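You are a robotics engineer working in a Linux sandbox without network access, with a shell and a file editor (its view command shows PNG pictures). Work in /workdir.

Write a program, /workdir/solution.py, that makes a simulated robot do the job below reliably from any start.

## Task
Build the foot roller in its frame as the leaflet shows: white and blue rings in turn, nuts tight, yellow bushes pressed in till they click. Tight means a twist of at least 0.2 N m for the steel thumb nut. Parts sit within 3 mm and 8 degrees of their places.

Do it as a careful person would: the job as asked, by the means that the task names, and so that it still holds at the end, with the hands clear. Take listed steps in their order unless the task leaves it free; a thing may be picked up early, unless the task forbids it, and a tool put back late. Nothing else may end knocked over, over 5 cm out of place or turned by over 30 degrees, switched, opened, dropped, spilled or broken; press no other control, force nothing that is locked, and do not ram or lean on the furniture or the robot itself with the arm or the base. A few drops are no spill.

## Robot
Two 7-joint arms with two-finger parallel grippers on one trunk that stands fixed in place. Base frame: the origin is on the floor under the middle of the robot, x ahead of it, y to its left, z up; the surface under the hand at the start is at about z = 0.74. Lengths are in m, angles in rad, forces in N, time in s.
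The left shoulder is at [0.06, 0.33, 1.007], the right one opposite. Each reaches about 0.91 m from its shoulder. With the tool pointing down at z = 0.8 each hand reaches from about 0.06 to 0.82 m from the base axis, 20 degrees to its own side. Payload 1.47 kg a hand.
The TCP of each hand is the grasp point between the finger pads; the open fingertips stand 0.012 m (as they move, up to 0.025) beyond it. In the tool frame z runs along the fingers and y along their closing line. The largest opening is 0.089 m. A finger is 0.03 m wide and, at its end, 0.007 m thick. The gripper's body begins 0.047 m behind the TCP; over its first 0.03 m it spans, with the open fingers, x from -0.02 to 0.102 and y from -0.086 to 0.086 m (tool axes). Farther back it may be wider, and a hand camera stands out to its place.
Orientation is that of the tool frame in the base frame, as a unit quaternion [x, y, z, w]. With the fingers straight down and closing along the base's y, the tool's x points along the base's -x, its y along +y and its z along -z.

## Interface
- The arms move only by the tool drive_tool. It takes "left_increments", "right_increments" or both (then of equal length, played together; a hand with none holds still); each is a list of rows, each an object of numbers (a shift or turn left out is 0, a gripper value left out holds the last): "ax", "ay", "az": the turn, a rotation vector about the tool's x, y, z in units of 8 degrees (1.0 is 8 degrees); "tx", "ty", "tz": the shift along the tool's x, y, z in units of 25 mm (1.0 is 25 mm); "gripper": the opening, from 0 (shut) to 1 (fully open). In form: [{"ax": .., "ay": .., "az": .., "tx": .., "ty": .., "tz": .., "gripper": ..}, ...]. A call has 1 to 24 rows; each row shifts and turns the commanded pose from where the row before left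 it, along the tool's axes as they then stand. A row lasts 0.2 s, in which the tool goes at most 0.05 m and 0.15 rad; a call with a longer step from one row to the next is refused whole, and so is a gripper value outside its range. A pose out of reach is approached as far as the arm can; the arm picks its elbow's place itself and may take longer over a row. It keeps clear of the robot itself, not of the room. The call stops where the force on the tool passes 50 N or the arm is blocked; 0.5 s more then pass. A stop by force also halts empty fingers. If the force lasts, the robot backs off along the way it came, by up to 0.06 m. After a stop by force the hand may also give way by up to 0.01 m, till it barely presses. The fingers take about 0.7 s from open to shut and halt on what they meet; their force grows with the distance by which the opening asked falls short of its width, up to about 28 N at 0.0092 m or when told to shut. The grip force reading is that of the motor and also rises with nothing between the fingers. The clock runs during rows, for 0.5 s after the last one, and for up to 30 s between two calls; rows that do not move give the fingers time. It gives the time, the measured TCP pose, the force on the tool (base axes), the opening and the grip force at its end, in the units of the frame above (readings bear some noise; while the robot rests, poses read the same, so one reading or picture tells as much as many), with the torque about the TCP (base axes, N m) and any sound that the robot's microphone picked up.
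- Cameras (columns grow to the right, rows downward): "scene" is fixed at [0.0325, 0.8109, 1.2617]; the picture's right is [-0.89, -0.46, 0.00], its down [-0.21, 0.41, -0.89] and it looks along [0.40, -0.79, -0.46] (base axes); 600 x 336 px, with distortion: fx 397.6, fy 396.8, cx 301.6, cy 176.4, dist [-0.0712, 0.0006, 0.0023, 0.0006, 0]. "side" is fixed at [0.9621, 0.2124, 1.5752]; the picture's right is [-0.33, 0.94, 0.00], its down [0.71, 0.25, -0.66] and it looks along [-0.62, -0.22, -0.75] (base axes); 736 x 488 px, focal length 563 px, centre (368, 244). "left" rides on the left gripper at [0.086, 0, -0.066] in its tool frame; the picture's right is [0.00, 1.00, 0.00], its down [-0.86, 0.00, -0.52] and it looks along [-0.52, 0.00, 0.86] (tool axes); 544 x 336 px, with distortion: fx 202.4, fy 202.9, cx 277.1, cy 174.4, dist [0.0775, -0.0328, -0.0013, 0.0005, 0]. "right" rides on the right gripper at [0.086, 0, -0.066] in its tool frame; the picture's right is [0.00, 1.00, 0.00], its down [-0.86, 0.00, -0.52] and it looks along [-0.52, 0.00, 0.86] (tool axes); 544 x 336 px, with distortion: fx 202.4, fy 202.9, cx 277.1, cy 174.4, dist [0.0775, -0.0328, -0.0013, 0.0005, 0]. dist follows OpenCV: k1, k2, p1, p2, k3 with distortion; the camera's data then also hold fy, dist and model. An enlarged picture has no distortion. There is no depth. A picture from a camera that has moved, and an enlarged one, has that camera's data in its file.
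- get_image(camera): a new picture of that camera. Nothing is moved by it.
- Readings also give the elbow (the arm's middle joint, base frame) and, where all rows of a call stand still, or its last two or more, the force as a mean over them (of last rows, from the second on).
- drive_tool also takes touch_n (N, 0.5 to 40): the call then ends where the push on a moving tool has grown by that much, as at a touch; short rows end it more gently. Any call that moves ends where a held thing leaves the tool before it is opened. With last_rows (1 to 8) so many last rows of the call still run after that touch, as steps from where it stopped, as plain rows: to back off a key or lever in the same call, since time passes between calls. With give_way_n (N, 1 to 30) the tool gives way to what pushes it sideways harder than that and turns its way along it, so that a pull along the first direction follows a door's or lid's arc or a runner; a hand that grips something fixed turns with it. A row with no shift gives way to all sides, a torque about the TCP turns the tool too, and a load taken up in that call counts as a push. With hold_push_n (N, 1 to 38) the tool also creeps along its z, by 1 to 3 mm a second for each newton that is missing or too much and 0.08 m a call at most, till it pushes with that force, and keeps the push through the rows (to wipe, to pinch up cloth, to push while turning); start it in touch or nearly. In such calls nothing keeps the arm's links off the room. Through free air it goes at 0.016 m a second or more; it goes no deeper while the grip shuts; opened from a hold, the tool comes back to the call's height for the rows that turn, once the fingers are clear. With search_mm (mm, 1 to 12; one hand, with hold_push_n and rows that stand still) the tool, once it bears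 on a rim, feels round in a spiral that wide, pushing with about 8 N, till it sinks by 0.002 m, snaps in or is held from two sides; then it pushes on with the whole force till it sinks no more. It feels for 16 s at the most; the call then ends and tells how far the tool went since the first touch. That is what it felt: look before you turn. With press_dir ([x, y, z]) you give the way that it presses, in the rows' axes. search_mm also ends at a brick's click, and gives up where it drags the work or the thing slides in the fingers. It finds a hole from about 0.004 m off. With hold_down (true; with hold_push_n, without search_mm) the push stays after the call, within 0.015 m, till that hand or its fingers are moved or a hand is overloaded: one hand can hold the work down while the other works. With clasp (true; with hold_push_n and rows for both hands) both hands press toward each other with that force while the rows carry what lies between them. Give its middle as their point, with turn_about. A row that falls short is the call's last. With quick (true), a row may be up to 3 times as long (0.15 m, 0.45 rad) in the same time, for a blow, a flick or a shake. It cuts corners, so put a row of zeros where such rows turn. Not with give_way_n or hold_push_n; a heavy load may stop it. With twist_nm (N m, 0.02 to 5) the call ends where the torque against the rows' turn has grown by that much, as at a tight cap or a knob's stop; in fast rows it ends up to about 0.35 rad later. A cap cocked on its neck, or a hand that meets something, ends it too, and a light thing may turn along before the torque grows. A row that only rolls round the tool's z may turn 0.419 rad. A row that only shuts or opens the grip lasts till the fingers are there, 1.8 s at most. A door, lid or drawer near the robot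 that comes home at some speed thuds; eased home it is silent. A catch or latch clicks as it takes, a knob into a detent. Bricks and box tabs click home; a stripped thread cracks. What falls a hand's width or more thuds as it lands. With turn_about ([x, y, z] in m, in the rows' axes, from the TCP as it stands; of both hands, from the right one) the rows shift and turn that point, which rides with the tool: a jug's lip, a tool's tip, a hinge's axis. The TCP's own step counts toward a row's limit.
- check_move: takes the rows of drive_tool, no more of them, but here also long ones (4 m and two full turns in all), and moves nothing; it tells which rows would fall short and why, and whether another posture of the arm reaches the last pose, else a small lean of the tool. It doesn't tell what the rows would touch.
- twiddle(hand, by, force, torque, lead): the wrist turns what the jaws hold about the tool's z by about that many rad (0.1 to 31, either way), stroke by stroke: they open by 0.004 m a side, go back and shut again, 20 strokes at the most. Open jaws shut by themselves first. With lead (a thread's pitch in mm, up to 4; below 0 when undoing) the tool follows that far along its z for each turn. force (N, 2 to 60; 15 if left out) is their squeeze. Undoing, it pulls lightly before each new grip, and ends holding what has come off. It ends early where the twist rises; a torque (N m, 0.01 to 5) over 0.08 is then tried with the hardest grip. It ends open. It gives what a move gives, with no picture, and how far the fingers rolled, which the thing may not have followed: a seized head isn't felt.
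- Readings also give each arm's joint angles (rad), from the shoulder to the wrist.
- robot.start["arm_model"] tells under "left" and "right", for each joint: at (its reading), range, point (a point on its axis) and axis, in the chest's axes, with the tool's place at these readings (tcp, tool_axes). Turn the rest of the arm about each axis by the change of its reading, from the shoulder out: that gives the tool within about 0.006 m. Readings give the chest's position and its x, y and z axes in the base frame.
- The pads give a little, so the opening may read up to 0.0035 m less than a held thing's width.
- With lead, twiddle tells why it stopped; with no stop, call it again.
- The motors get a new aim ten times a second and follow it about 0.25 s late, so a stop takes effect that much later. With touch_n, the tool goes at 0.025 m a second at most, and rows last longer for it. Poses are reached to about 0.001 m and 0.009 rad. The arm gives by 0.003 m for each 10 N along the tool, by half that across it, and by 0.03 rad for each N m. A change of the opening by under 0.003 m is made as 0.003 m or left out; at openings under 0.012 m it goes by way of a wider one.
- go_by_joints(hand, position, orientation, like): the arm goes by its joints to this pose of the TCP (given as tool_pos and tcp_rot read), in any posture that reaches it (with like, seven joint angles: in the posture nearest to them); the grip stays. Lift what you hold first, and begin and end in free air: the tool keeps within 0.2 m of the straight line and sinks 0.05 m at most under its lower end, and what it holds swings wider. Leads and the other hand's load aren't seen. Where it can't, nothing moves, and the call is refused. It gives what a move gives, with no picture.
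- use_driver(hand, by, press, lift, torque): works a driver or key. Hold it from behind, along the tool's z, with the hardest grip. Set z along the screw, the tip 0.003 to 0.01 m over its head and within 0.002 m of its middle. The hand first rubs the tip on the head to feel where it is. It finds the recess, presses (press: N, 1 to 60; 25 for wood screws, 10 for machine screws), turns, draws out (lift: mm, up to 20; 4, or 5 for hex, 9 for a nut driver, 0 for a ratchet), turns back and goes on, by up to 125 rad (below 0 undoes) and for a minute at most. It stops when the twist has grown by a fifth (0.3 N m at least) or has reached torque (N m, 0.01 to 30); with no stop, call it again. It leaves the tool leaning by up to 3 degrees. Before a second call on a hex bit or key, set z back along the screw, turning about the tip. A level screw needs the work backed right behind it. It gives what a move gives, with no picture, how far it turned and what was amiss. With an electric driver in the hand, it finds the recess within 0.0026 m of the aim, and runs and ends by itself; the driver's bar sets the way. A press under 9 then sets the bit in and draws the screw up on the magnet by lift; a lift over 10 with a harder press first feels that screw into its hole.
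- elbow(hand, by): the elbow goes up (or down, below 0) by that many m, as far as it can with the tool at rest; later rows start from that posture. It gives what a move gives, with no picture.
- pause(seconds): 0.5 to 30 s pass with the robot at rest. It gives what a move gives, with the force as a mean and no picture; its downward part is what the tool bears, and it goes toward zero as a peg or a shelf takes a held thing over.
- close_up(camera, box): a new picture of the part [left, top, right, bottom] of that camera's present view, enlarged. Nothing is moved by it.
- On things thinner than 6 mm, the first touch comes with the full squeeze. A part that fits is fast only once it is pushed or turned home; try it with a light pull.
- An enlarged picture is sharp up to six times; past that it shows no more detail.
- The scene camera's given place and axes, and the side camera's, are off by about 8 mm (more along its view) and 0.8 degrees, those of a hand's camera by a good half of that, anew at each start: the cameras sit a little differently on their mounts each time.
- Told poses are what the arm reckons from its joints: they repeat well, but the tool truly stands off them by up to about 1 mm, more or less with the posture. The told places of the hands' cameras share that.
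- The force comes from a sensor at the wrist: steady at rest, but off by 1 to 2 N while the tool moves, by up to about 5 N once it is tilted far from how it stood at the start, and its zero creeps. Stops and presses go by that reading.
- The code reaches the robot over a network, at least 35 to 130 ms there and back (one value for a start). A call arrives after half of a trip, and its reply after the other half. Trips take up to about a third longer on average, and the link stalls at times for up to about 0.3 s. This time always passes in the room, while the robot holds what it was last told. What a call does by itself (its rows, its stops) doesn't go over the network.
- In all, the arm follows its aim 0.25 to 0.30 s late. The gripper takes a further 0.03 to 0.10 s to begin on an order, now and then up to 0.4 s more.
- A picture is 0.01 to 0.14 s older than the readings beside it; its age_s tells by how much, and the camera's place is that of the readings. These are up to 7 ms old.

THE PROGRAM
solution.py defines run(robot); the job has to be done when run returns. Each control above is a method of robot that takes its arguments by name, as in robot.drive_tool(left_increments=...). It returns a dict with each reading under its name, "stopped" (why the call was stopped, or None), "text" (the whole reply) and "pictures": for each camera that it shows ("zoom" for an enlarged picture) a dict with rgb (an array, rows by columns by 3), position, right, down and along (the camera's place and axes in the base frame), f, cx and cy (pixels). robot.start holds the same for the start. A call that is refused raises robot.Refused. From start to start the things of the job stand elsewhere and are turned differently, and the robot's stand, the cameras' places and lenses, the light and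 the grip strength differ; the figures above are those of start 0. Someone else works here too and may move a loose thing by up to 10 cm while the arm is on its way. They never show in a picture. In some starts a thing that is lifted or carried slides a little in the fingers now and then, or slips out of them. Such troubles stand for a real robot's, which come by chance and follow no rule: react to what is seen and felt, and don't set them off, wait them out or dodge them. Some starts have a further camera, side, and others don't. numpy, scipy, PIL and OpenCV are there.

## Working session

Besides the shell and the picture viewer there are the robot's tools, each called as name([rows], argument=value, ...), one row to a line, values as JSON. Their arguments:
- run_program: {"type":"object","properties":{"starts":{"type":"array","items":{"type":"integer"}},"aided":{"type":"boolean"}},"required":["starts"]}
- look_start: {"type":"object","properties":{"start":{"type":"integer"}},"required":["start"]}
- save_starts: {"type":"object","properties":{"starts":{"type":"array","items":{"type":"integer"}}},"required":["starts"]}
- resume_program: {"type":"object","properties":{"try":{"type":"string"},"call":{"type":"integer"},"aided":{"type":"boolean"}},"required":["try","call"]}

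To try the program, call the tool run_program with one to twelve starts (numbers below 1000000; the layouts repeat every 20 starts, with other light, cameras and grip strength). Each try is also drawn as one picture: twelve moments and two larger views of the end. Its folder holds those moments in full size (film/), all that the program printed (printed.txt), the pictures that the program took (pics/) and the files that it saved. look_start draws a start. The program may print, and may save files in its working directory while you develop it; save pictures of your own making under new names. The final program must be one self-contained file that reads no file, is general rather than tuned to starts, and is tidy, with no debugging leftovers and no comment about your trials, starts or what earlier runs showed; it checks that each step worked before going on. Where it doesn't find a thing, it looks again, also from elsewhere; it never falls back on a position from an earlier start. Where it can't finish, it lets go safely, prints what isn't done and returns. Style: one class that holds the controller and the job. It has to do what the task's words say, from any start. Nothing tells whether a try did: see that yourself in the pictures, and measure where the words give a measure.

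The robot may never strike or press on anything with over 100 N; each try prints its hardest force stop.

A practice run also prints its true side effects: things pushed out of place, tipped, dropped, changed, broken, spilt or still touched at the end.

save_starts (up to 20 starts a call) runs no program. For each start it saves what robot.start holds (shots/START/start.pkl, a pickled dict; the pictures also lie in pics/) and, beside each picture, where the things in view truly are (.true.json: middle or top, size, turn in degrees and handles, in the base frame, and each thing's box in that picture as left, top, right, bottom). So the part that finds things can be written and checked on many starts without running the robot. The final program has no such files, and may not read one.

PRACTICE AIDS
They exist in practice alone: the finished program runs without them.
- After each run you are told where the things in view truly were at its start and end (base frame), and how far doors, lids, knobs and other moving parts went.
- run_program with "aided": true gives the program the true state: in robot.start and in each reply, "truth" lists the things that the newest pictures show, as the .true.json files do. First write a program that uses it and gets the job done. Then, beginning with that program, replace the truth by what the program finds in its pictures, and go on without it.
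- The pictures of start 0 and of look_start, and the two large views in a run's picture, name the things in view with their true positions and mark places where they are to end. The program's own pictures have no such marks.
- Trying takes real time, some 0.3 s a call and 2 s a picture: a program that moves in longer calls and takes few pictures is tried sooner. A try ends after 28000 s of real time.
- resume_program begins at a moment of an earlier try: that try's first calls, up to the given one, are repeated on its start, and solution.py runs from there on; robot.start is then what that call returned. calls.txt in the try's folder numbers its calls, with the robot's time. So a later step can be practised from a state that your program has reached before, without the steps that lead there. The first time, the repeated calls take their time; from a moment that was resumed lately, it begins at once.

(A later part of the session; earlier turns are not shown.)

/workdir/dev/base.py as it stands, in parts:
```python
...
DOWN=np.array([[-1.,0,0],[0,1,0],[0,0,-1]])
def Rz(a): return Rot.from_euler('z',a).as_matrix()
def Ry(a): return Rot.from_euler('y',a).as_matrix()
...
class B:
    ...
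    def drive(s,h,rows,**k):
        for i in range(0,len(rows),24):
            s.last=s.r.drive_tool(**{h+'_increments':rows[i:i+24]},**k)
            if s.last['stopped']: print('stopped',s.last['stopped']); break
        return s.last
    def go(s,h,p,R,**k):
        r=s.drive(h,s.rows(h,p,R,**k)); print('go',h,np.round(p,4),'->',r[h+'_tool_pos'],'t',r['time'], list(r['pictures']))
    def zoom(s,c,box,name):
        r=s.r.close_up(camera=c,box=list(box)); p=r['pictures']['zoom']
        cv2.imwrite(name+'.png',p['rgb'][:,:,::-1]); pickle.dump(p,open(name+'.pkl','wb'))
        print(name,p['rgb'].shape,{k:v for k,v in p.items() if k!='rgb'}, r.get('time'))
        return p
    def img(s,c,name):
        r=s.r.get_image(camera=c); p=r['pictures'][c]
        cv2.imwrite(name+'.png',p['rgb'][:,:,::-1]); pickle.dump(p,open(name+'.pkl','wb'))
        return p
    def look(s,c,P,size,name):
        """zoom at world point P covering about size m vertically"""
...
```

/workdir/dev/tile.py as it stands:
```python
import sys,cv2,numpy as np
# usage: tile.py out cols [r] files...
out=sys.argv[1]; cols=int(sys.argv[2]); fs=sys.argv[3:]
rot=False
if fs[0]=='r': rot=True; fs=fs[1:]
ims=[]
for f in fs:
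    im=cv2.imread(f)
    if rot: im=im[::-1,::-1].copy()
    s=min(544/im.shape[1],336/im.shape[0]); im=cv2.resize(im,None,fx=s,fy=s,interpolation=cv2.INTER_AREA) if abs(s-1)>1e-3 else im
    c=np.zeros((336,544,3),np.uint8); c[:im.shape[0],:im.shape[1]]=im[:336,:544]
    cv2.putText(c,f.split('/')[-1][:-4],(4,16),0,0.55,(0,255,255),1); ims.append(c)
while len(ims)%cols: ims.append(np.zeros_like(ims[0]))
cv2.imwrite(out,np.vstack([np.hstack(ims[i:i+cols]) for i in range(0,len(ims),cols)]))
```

View /workdir/dev/t1.png

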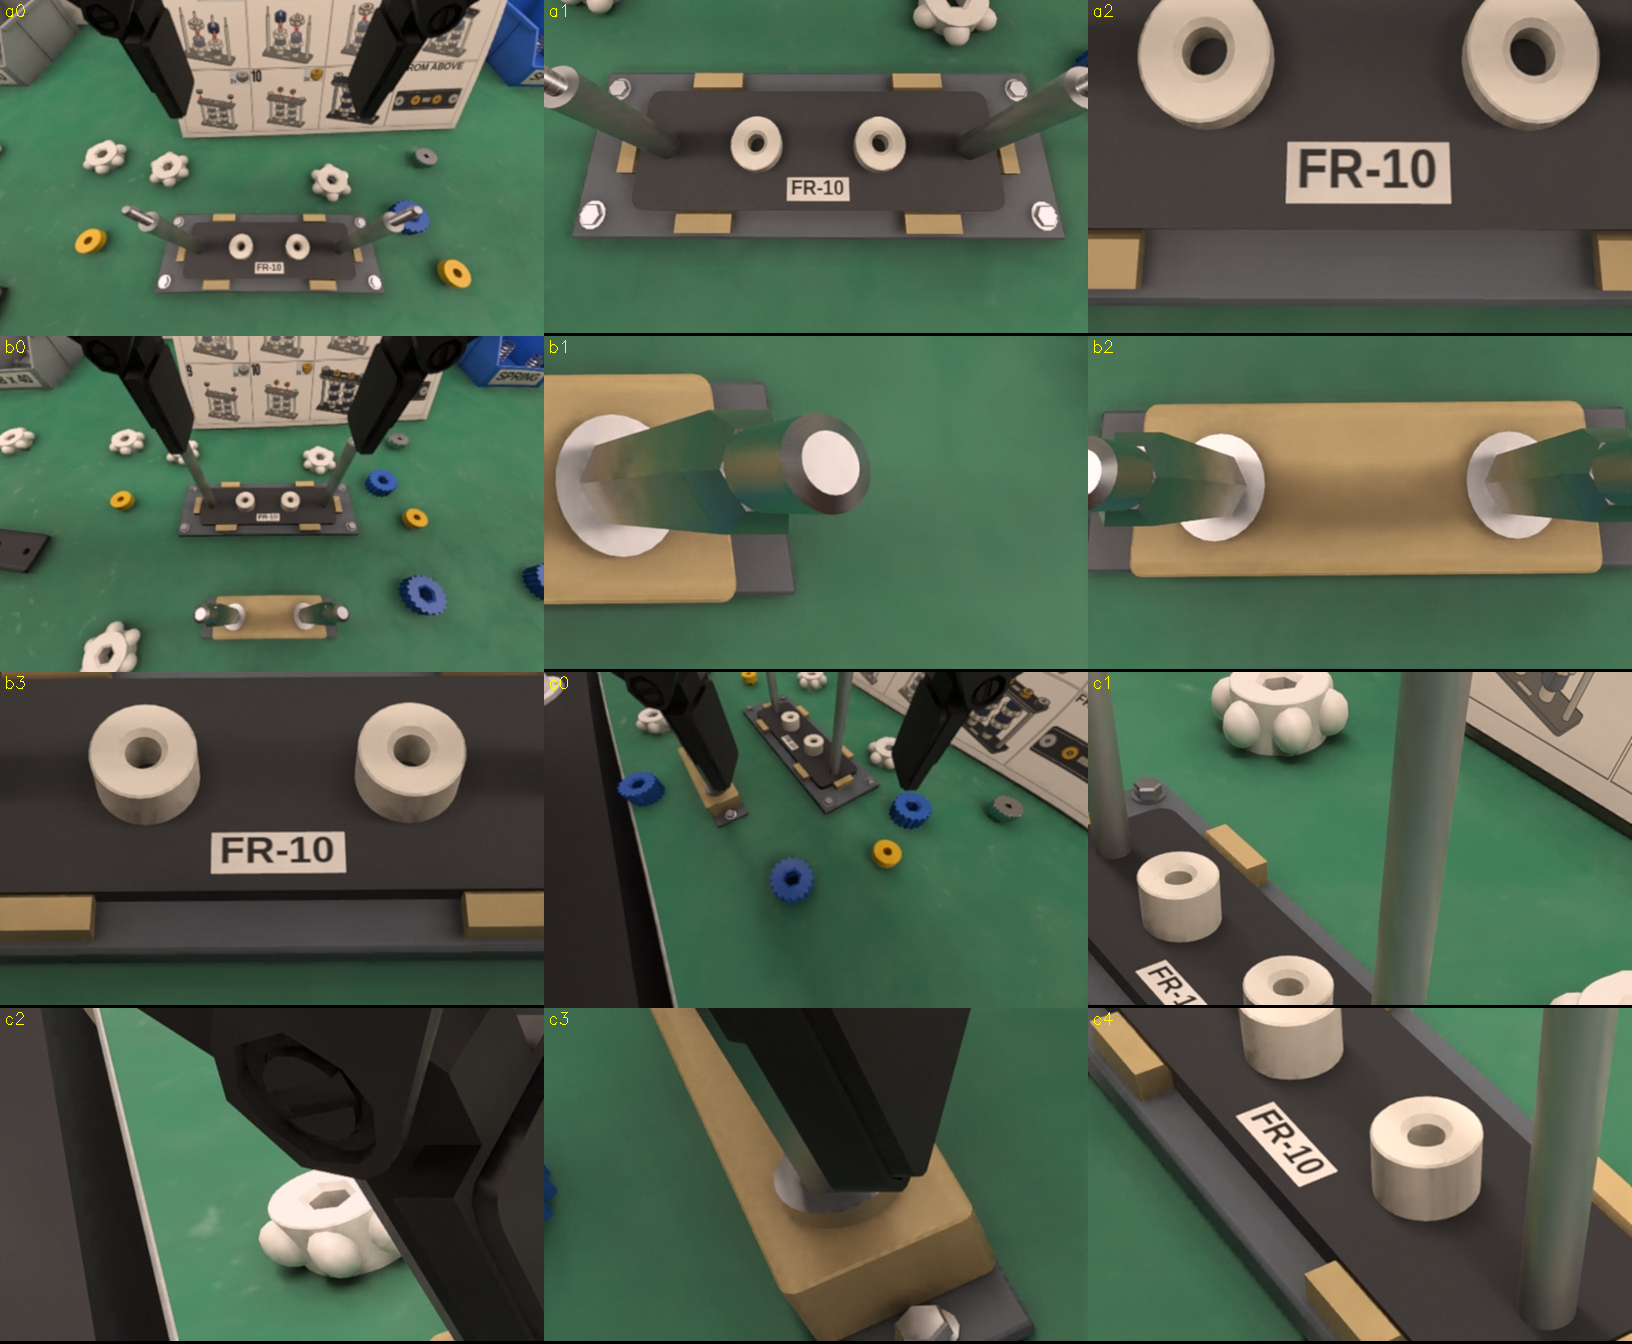

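View /workdir/dev/t2.png

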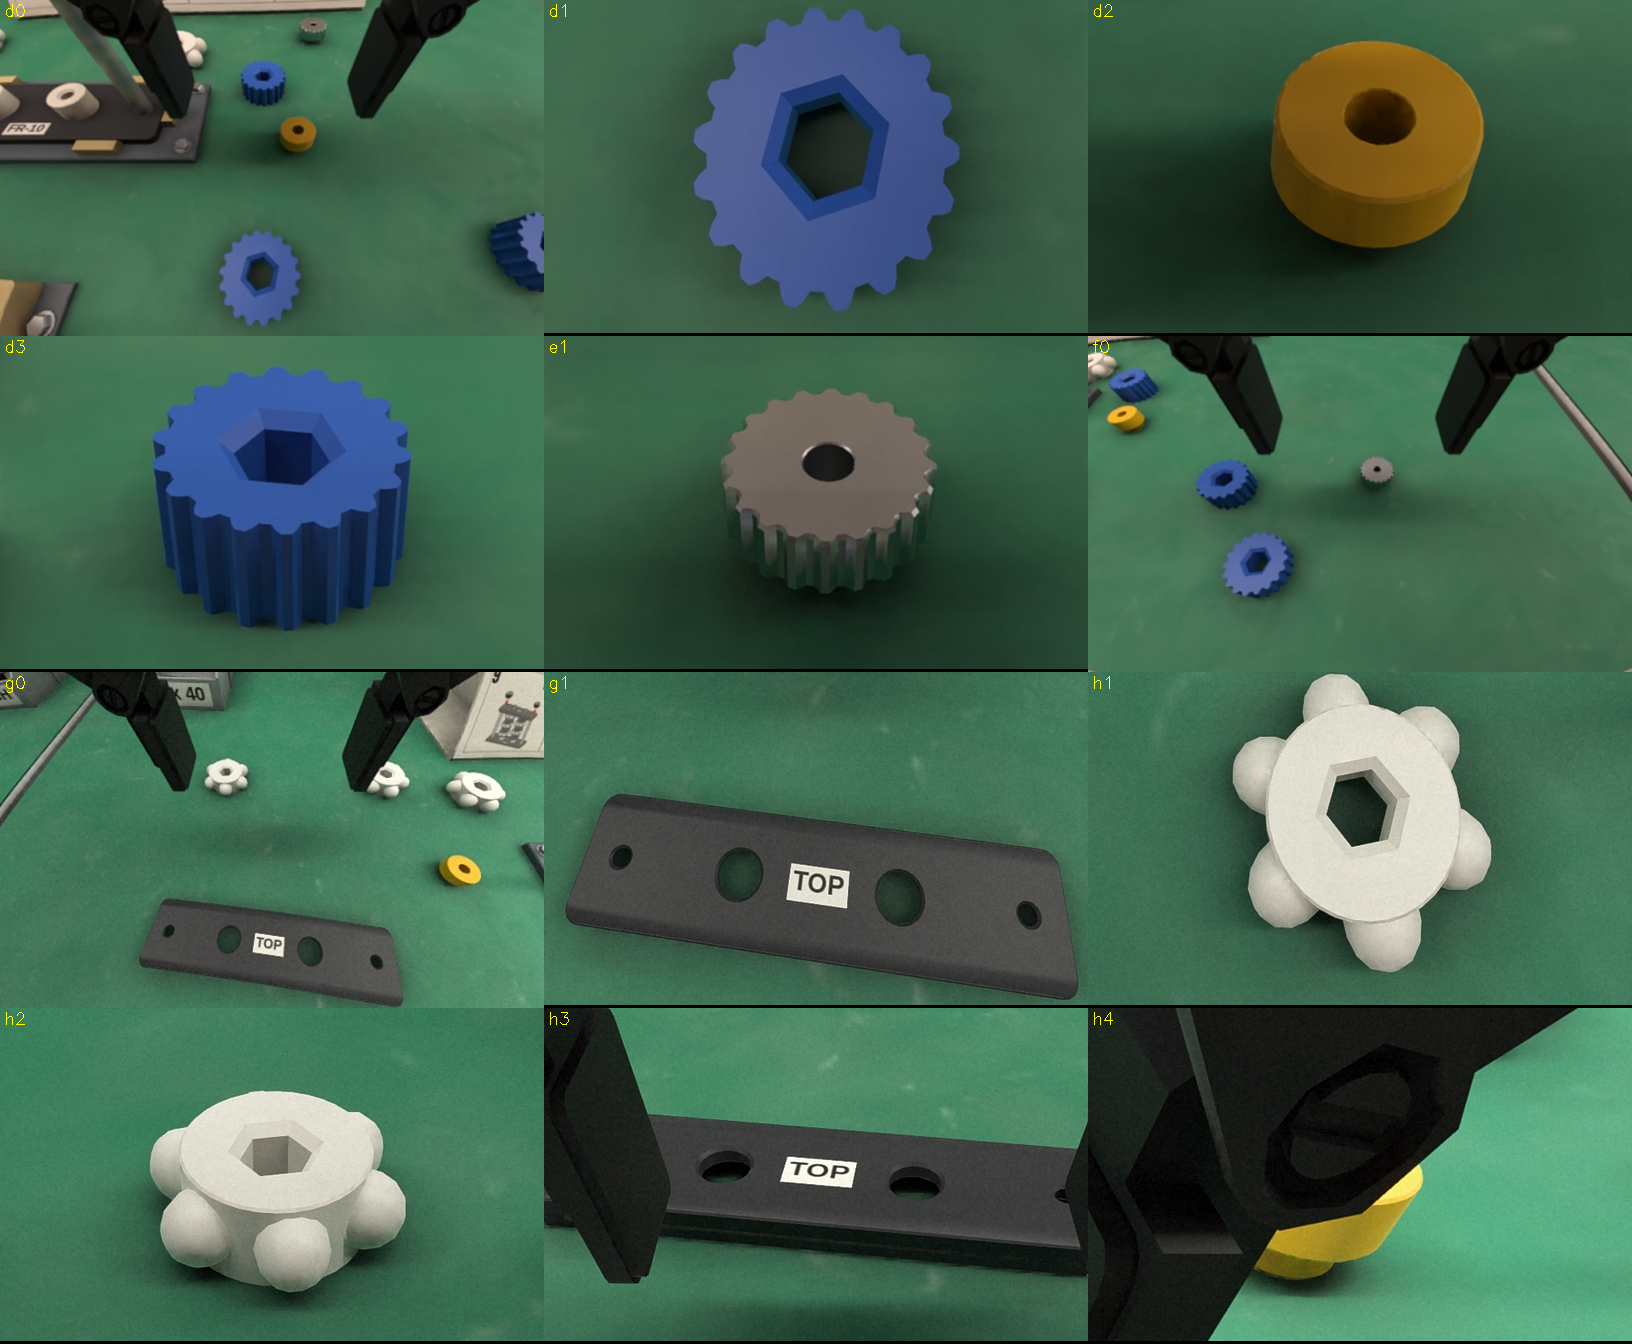

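```bash
cd /workdir; cat > dev/lay.py <<'E'
import json,collections,pickle,numpy as np,cv2
allp=collections.defaultdict(list)
for s in range(20):
    t=json.load(open(f'/workdir/shots/{s}/pics/000_side.true.json'))['things']
    sh=[(x['centre'][:2],x['yaw'],x['tilt']) for x in t if x['name']=='hexagon shaft']
    pl=[(x['centre'][:2],x['yaw']) for x in t if x['name']=='side plate']
    P=np.array([x['centre'][:2] for x in t if x['name']!='hexagon shaft'])
    D=np.linalg.norm(P[:,None]-P[None],axis=2)+np.eye(len(P))
    print(s,sh,pl,'mind',D.min().round(3), set(x['foot_top_z'][0] for x in t))
    for x in t: allp[x['name']].append(x['centre'])
for k,v in allp.items(): print(k,np.min(v,0),np.max(v,0))
# top-down rectified side pictures
ims=[]
for s in range(20):
    p=pickle.load(open(f'shots/{s}/start.pkl','rb'))['pictures']['side']
    xs=np.linspace(0.75,0.1,217); ys=np.linspace(0.6,-0.6,400)
    X,Y=np.meshgrid(xs,ys,indexing='ij'); P=np.stack([X,Y,0*X+0.75],-1)-p['position']
    z=P@p['along']; u=P@p['right']/z*p['f']+p['cx']; v=P@p['down']/z*p['f']+p['cy']
    im=cv2.remap(p['rgb'],u.astype('f4'),v.astype('f4'),cv2.INTER_LINEAR)[:,:,::-1].copy()
    cv2.putText(im,str(s),(4,20),0,0.7,(0,255,255),2); ims.append(im)
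cv2.imwrite('dev/lay.png',np.vstack([np.hstack(ims[i:i+4]) for i in range(0,20,4)]))
E
python3 dev/lay.py
```

```text
0 [([0.275, -0.015], -90.0, 0), ([0.275, -0.085], -90.0, 0)] [([0.356, 0.314], -97.0)] mind 0.063 {0.746, 0.74}
1 [([0.425, -0.015], -90.0, 0), ([0.425, -0.085], -90.0, 0)] [([0.399, 0.249], 93.0)] mind 0.081 {0.746, 0.74}
2 [([0.325, 0.035], -90.0, 0), ([0.325, -0.035], -90.0, 0)] [([0.308, 0.298], 66.0)] mind 0.074 {0.746, 0.74}
3 [([0.375, 0.135], -90.0, 0), ([0.375, 0.065], -90.0, 0)] [([0.358, 0.287], 93.0)] mind 0.072 {0.746, 0.74}
4 [([0.375, -0.015], -90.0, 0), ([0.375, -0.085], -90.0, 0)] [([0.457, 0.283], -84.0)] mind 0.091 {0.746, 0.74}
5 [([0.325, 0.085], -90.0, 0), ([0.325, 0.015], -90.0, 0)] [([0.338, 0.355], -85.0)] mind 0.078 {0.746, 0.74}
6 [([0.425, 0.085], -90.0, 0), ([0.425, 0.015], -90.0, 0)] [([0.491, 0.469], -144.0)] mind 0.065 {0.746, 0.74}
7 [([0.325, 0.035], -90.0, 0), ([0.325, -0.035], -90.0, 0)] [([0.456, 0.271], -154.0)] mind 0.072 {0.746, 0.74}
8 [([0.425, 0.035], -90.0, 0), ([0.425, -0.035], -90.0, 0)] [([0.428, 0.242], -83.0)] mind 0.074 {0.746, 0.74}
9 [([0.325, -0.065], -90.0, 0), ([0.325, -0.135], -90.0, 0)] [([0.35, 0.244], 115.0)] mind 0.064 {0.746, 0.74}
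10 [([0.375, 0.085], -90.0, 0), ([0.375, 0.015], -90.0, 0)] [([0.343, 0.258], 97.0)] mind 0.099 {0.746, 0.74}
11 [([0.275, 0.035], -90.0, 0), ([0.275, -0.035], -90.0, 0)] [([0.314, 0.28], -108.0)] mind 0.071 {0.746, 0.74}
12 [([0.325, -0.065], -90.0, 0), ([0.325, -0.135], -90.0, 0)] [([0.389, 0.174], 48.0)] mind 0.065 {0.746, 0.74}
13 [([0.425, 0.035], -90.0, 0), ([0.425, -0.035], -90.0, 0)] [([0.701, 0.316], 135.0)] mind 0.067 {0.746, 0.74}
14 [([0.375, -0.065], -90.0, 0), ([0.375, -0.135], -90.0, 0)] [([0.342, 0.197], -92.0)] mind 0.065 {0.746, 0.74}
15 [([0.375, 0.135], -90.0, 0), ([0.375, 0.065], -90.0, 0)] [([0.403, 0.435], 94.0)] mind 0.065 {0.746, 0.74}
16 [([0.325, -0.015], -90.0, 0), ([0.325, -0.085], -90.0, 0)] [([0.444, 0.165], -81.0)] mind 0.088 {0.746, 0.74}
17 [([0.475, -0.015], -90.0, 0), ([0.475, -0.085], -90.0, 0)] [([0.508, 0.16], -55.0)] mind 0.074 {0.746, 0.74}
18 [([0.425, 0.085], -90.0, 0), ([0.425, 0.015], -90.0, 0)] [([0.383, 0.411], -70.0)] mind 0.076 {0.746, 0.74}
19 [([0.375, -0.015], -90.0, 0), ([0.375, -0.085], -90.0, 0)] [([0.326, 0.242], 95.0)] mind 0.07 {0.746, 0.74}
hexagon shaft [ 0.275 -0.135  0.815] [0.475 0.135 0.815]
knobbed ring [ 0.247 -0.166  0.749] [0.796 0.564 0.749]
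ribbed ring [ 0.204 -0.554  0.749] [0.757 0.227 0.749]
side plate [0.308 0.16  0.745] [0.701 0.469 0.745]
flanged bush [ 0.258 -0.44   0.748] [0.715 0.224 0.748]
steel thumb nut [ 0.304 -0.519  0.747] [ 0.672 -0.039  0.747]
```

View /workdir/dev/lay.png

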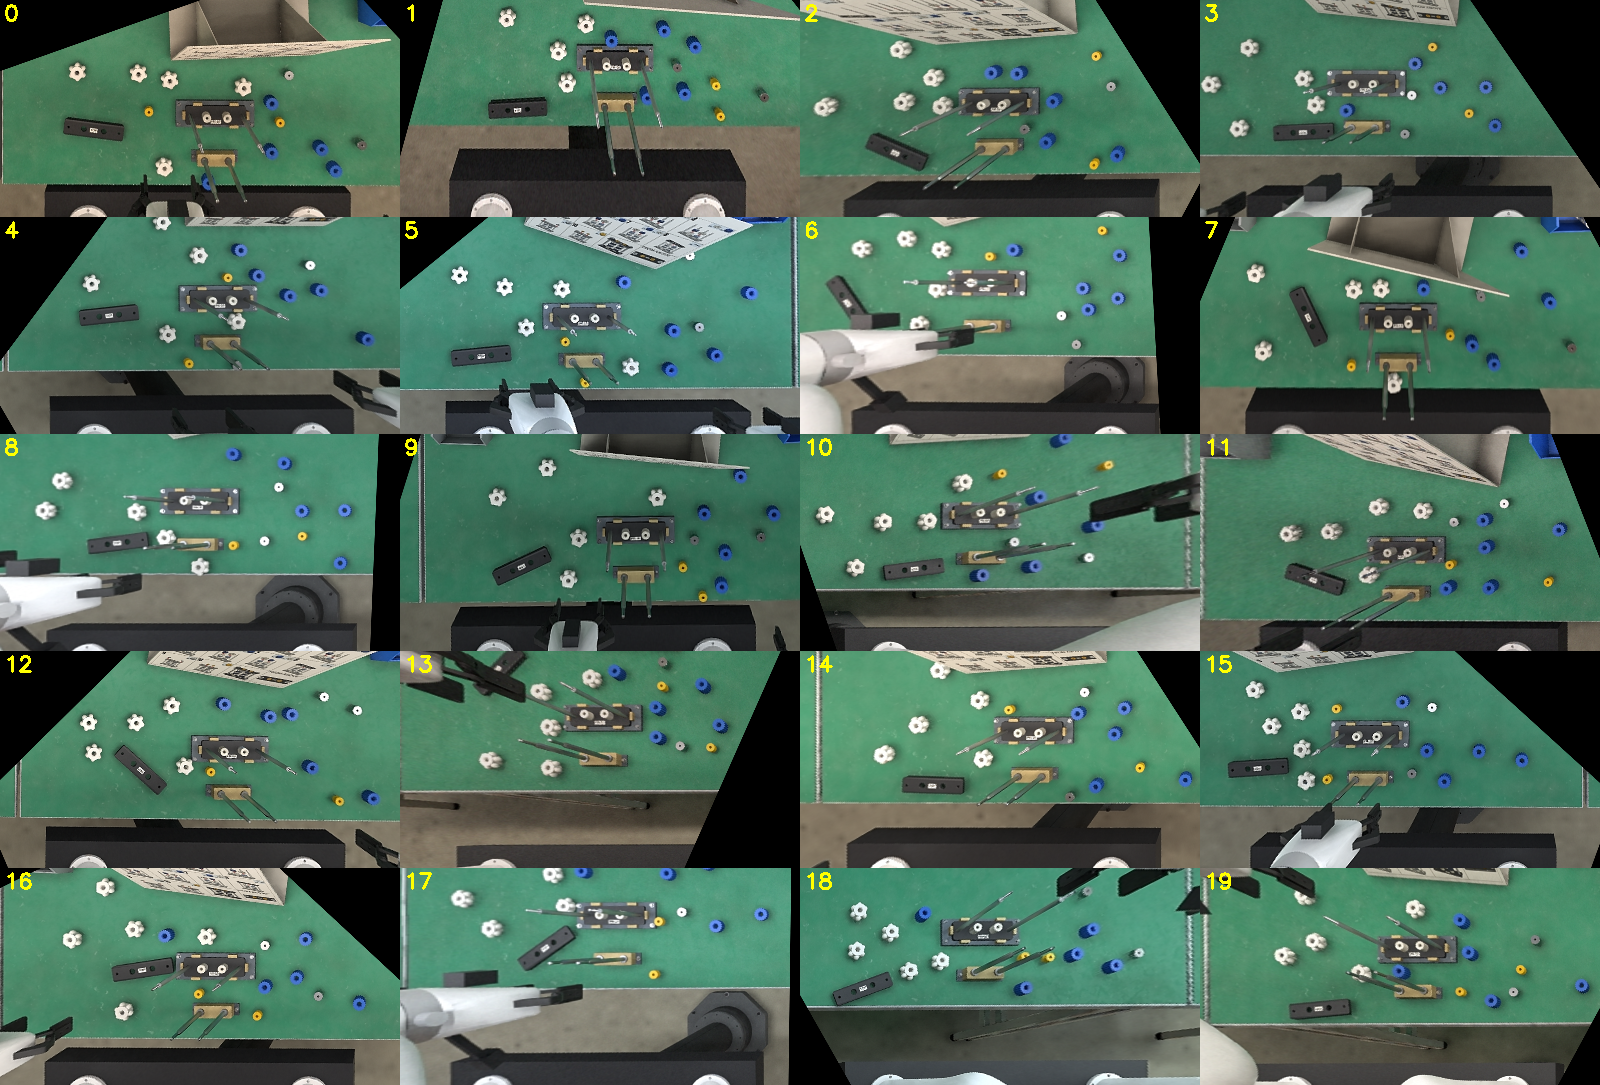

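```bash
cd /workdir; cat dev/base.py > solution.py; cat >> solution.py <<'E'
def run(robot):
    b=B(robot)
    def rd(tag,h='right'):
        print(tag,b.last['time'],b.last[h+'_tool_pos'],b.last[h+'_tcp_rot'],b.last[h+'_ft_force'],b.last[h+'_finger_gap'])
    def pause(t=0.5):
        b.last=robot.pause(seconds=t)
    b.go('left',[0.35,0.40,1.05],DOWN)
    b.go('right',[0.42,-0.05,1.0],DOWN)
    for i in range(5): pause(); rd('p')
    for k in range(2):
        b.drive('right',[dict(ty=-1.6)]*3); rd('m')
        b.drive('right',[dict(ty=1.6)]*3); rd('m')
    for i in range(3): pause(); rd('p')
    for k in range(5):
        b.drive('right',[dict(tx=0.008)]); rd('tiny')
    for i in range(2): pause(); rd('p')
    L=np.array([0.388,-0.05,0.752])
    n=0
    for (p,yaw,tilt) in [([0.46,-0.05,0.93],0,0),([0.40,-0.05,0.93],0,0),([0.33,-0.05,0.93],0,0),([0.45,-0.05,1.03],0,0),([0.42,-0.17,0.95],0,0),([0.42,0.05,0.95],0,0),
                         ([0.40,-0.05,0.93],0,0.4),([0.38,-0.05,0.94],0,-0.3),([0.40,-0.05,0.93],-0.8,0),([0.40,-0.05,0.93],-1.57,0),([0.40,-0.05,0.93],-2.3,0),([0.40,-0.05,0.93],-3.1,0),([0.40,-0.05,0.93],-4.0,0),([0.40,-0.05,0.93],-4.7,0)]:
        b.go('right',p,Rz(yaw)@Ry(tilt)@DOWN); pause(1.0)
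        print(b.last['right_joint angles'])
        b.look('right',L,0.05,f'cal{n:02d}')
        if n in (0,1,2,8,9,10,11,13):
            b.look('right',[0.41,-0.05,0.765],0.075,f'jig{n:02d}')
        if n in (0,8,9,11,13):
            b.look('right',[0.41,-0.125,0.885],0.03,f'postR{n:02d}')
            b.look('right',[0.41,0.025,0.885],0.03,f'postL{n:02d}')
        n+=1
    b.go('right',[0.40,-0.05,0.97],Rz(-3)@DOWN)
    b.go('right',[0.40,-0.05,0.97],Rz(-1.5)@DOWN)
    b.go('right',[0.20,-0.05,0.97],DOWN)
    b.go('right',[0.20,-0.12,0.93],Ry(-0.3)@DOWN); pause()
    b.img('right','s0')
    b.look('right',[0.275,-0.085,0.868],0.04,'s1')
    b.look('right',[0.275,-0.015,0.868],0.04,'s2')
    b.look('right',[0.275,-0.085,0.765],0.04,'s3')
    b.look('right',[0.41,-0.125,0.875],0.04,'s4')
    b.go('right',[0.40,-0.10,1.0],DOWN)
    b.go('left',[0.40,0.25,1.12],Rz(-0.0)@DOWN)
    for g in (1,0.6,0.35,0.1):
        b.drive('right',[dict(gripper=g)]); rd('grip')
        r=robot.close_up(camera='side',box=[215,40,425,260]); p=r['pictures']['zoom']; cv2.imwrite(f'gs{g}.png',p['rgb'][:,:,::-1]); pickle.dump(p,open(f'gs{g}.pkl','wb'))
        b.zoom('right',[150,190,400,336],f'fing{g}')
    b.img('side','side'); b.img('scene','scene')
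E
```

```text
(no output)
```

run_program(starts=[0])

```text
start 0: the program ran to its end; ended at 94 s after 107 calls; force stops 0; side effects: none; picture: runs/004_start0/film.png
truly, at the start (base frame, m): hexagon shaft middle [0.275, -0.015, 0.815], turned -90.0 degrees; knobbed ring middle [0.488, -0.132, 0.749], turned -122.0 degrees; ribbed ring middle [0.243, -0.406, 0.749], turned -174.0 degrees; knobbed ring middle [0.508, 0.088, 0.749], turned 133.0 degrees; ribbed ring middle [0.204, -0.029, 0.749], turned -101.0 degrees; knobbed ring middle [0.531, 0.363, 0.749], turned 121.0 degrees; hexagon shaft middle [0.275, -0.085, 0.815], turned -90.0 degrees; ribbed ring middle [0.307, -0.364, 0.749], turned 50.0 degrees; knobbed ring middle [0.247, 0.103, 0.749], turned 70.0 degrees; ribbed ring middle [0.442, -0.216, 0.749], turned -68.0 degrees; knobbed ring middle [0.527, 0.181, 0.749], turned 70.0 degrees; ribbed ring middle [0.296, -0.216, 0.749], turned -44.0 degrees; side plate middle [0.356, 0.314, 0.745], turned -97.0 degrees; flanged bush middle [0.415, 0.149, 0.748], turned 54.0 degrees; steel thumb nut middle [0.525, -0.267, 0.747], turned -94.0 degrees; flanged bush middle [0.384, -0.241, 0.748], turned -35.0 degrees
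truly, at the end (base frame, m): hexagon shaft middle [0.275, -0.015, 0.815], turned -90.0 degrees; knobbed ring middle [0.488, -0.132, 0.749], turned -122.0 degrees; ribbed ring middle [0.243, -0.406, 0.749], turned -174.0 degrees; knobbed ring middle [0.508, 0.088, 0.749], turned 133.0 degrees; ribbed ring middle [0.204, -0.029, 0.749], turned -101.0 degrees; knobbed ring middle [0.531, 0.363, 0.749], turned 121.0 degrees; hexagon shaft middle [0.275, -0.085, 0.815], turned -90.0 degrees; ribbed ring middle [0.307, -0.364, 0.749], turned 50.0 degrees; knobbed ring middle [0.247, 0.103, 0.749], turned 70.0 degrees; ribbed ring middle [0.442, -0.216, 0.749], turned -68.0 degrees; knobbed ring middle [0.527, 0.181, 0.749], turned 70.0 degrees; ribbed ring middle [0.296, -0.216, 0.749], turned -44.0 degrees; side plate middle [0.356, 0.314, 0.745], turned -97.0 degrees; flanged bush middle [0.415, 0.149, 0.748], turned 54.0 degrees; steel thumb nut middle [0.525, -0.267, 0.747], turned -94.0 degrees; flanged bush middle [0.384, -0.241, 0.748], turned -35.0 degrees
  -0.05  0.93] -> [0.4006, -0.05, 0.9305] t 52.2 []
[1.552, -0.08, -0.848, 2.21, -0.075, 0.988, -1.593]
go right [ 0.4  -0.05  0.93] -> [0.4002, -0.05, 0.9303] t 55.8 []
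[1.475, -0.073, -0.773, 2.21, -0.065, 0.988, -0.836]
go right [ 0.4  -0.05  0.93] -> [0.3996, -0.0493, 0.93] t 59.6 []
[1.405, -0.068, -0.705, 2.21, -0.052, 0.988, -0.106]
go right [ 0.4  -0.05  0.93] -> [0.3998, -0.0501, 0.9293] t 63.1 []
[1.333, -0.072, -0.634, 2.218, -0.052, 0.977, 0.684]
go right [ 0.4  -0.05  0.93] -> [0.4001, -0.0498, 0.9298] t 67.0 []
[1.257, -0.061, -0.562, 2.21, -0.035, 0.986, 1.574]
go right [ 0.4  -0.05  0.93] -> [0.3999, -0.0496, 0.9296] t 70.2 []
[1.203, -0.066, -0.506, 2.22, -0.038, 0.974, 2.276]
go right [ 0.4  -0.05  0.97] -> [0.3999, -0.05, 0.9702] t 75.4 []
go right [ 0.4  -0.05  0.97] -> [0.3999, -0.0498, 0.9703] t 78.2 []
go right [ 0.2  -0.05  0.97] -> [0.1995, -0.0514, 0.9697] t 81.1 []
go right [ 0.2  -0.12  0.93] -> [0.2001, -0.1185, 0.9304] t 83.1 []
go right [ 0.4 -0.1  1. ] -> [0.4002, -0.0998, 0.9994] t 87.1 []
go left [0.4  0.25 1.12] -> [0.3992, 0.2508, 1.1199] t 89.5 []
grip 90.2 [0.4002, -0.0998, 0.9995] [-0.002, 1.0, -0.003, 0.001] [0.1, -0.1, 0.3] 0.0888
fing1 (333, 544, 3) {'position': array([ 0.3139, -0.0994,  1.0662]), 'right': array([-0.0051,  1.    , -0.0073]), 'down': array([0.8553, 0.0082, 0.518 ]), 'along': array([ 0.5181, -0.0036, -0.8553]), 'f': 451.0, 'cx': 276.5, 'cy': -24.8, 'age_s': 0.077} None
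grip 91.4 [0.4002, -0.0998, 0.9995] [-0.002, 1.0, -0.003, 0.001] [0.0, -0.1, 0.3] 0.0528
fing0.6 (333, 544, 3) {'position': array([ 0.3139, -0.0994,  1.0662]), 'right': array([-0.0051,  1.    , -0.0073]), 'down': array([0.8553, 0.0082, 0.5181]), 'along': array([ 0.5181, -0.0035, -0.8553]), 'f': 451.0, 'cx': 276.5, 'cy': -24.8, 'age_s': 0.072} None
grip 92.8 [0.4002, -0.0998, 0.9996] [-0.002, 1.0, -0.003, 0.001] [0.0, -0.2, 0.4] 0.0309
fing0.35 (333, 544, 3) {'position': array([ 0.3139, -0.0994,  1.0662]), 'right': array([-0.0051,  1.    , -0.0073]), 'down': array([0.8553, 0.0082, 0.518 ]), 'along': array([ 0.5181, -0.0035, -0.8553]), 'f': 451.0, 'cx': 276.5, 'cy': -24.8, 'age_s': 0.064} None
grip 94.0 [0.4002, -0.0998, 0.9995] [-0.002, 1.0, -0.003, 0.001] [0.0, -0.1, 0.4] 0.0081
fing0.1 (333, 544, 3) {'position': array([ 0.3139, -0.0994,  1.0662]), 'right': array([-0.0051,  1.    , -0.0073]), 'down': array([0.8553, 0.0082, 0.518 ]), 'along': array([ 0.5181, -0.0035, -0.8553]), 'f': 451.0, 'cx': 276.5, 'cy': -24.8, 'age_s': 0.076} None
```

```bash
cd /workdir; R=$(ls -d runs/* | tail -1); echo $R; head -24 $R/printed.txt; python3 dev/tile.py dev/t1.png 3 r $R/{cal00,cal04,cal09,postR00,postR09,postL13,s0,s1,s2,s3,s4,fing0.35}.png
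```

```text
runs/004_start0
go left [0.35 0.4  1.05] -> [0.351, 0.3992, 1.05] t 3.0 []
go right [ 0.42 -0.05  1.  ] -> [0.4203, -0.0508, 1.0] t 4.5 []
p 5.6 [0.4202, -0.0506, 0.9999] [-0.001, 1.0, 0.0, 0.001] [0.0, -0.2, 0.1] 0.0888
p 6.7 [0.4202, -0.0506, 0.9999] [-0.001, 1.0, 0.0, 0.001] [0.1, -0.3, 0.0] 0.0888
p 7.8 [0.4202, -0.0506, 0.9999] [-0.001, 1.0, 0.0, 0.001] [0.0, -0.2, 0.2] 0.0888
p 8.8 [0.4202, -0.0506, 1.0] [-0.001, 1.0, 0.0, 0.001] [0.0, -0.3, 0.1] 0.0888
p 9.9 [0.4202, -0.0506, 1.0] [-0.001, 1.0, 0.0, 0.001] [-0.1, 0.0, 0.1] 0.0888
m 11.2 [0.4196, -0.1712, 1.0] [-0.001, 1.0, 0.001, 0.001] [0.0, -0.3, 0.2] 0.0888
m 12.4 [0.4206, -0.0507, 1.0006] [0.0, 1.0, -0.002, 0.001] [0.3, -0.7, 0.5] 0.0888
m 13.6 [0.4191, -0.1706, 1.0001] [-0.002, 1.0, 0.001, 0.001] [-0.1, -0.1, -0.2] 0.0888
m 14.7 [0.4208, -0.0501, 1.0004] [0.0, 1.0, -0.002, 0.001] [0.2, -0.3, 0.0] 0.0888
p 15.8 [0.4203, -0.0504, 1.0001] [-0.001, 1.0, 0.0, 0.001] [0.0, -0.3, 0.0] 0.0888
p 16.8 [0.4203, -0.0504, 1.0002] [-0.001, 1.0, 0.0, 0.001] [-0.1, -0.2, 0.0] 0.0888
p 17.9 [0.4203, -0.0504, 1.0001] [-0.001, 1.0, 0.0, 0.001] [0.0, -0.1, 0.0] 0.0888
tiny 18.7 [0.4203, -0.0504, 1.0001] [-0.001, 1.0, 0.0, 0.001] [0.0, -0.1, 0.2] 0.0888
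tiny 19.4 [0.4203, -0.0504, 1.0002] [-0.001, 1.0, 0.0, 0.001] [-0.1, -0.2, 0.0] 0.0888
tiny 20.2 [0.4195, -0.0508, 1.0] [-0.001, 1.0, 0.0, 0.001] [0.2, -0.1, 0.0] 0.0888
tiny 21.0 [0.4196, -0.0509, 1.0002] [-0.001, 1.0, 0.0, 0.001] [0.1, -0.3, 0.1] 0.0888
tiny 21.8 [0.4196, -0.0509, 1.0002] [-0.001, 1.0, 0.0, 0.001] [0.1, -0.3, 0.1] 0.0888
p 22.8 [0.4196, -0.0509, 1.0002] [-0.001, 1.0, 0.0, 0.001] [0.1, -0.3, 0.2] 0.0888
p 23.9 [0.4196, -0.0509, 1.0002] [-0.001, 1.0, 0.0, 0.001] [0.2, -0.1, 0.1] 0.0888
go right [ 0.46 -0.05  0.93] -> [0.4594, -0.05, 0.9291] t 25.2 []
[1.588, 0.18, -1.021, 2.035, 0.178, 1.019, -2.663]
go right [ 0.4  -0.05  0.93] -> [0.4005, -0.0492, 0.9311] t 28.2 []
```

View /workdir/dev/t1.png

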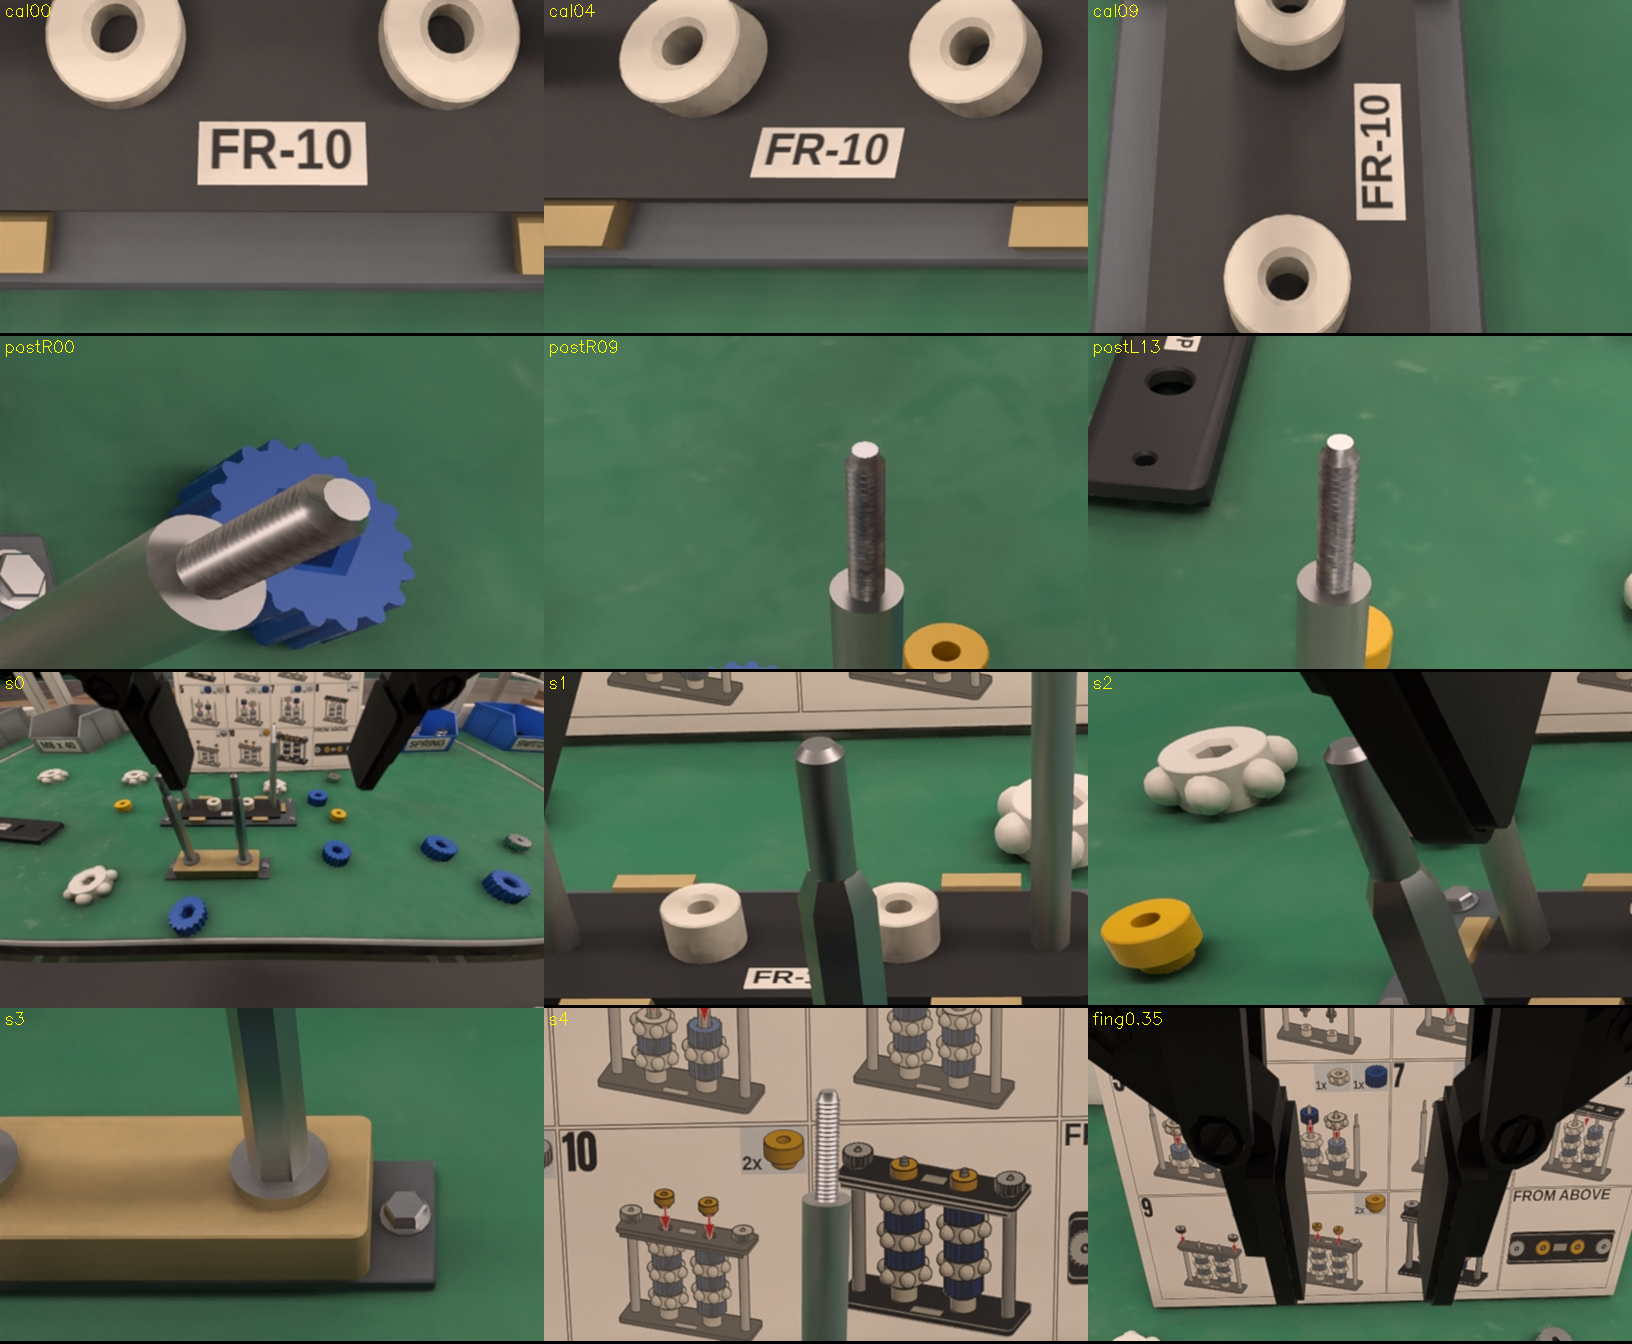

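```bash
cd /workdir; R=runs/004_start0; python3 dev/tile.py dev/t2.png 3 $R/{gs1,gs0.6,gs0.35,gs0.1,side,scene}.png
```

```text
(no output)
```

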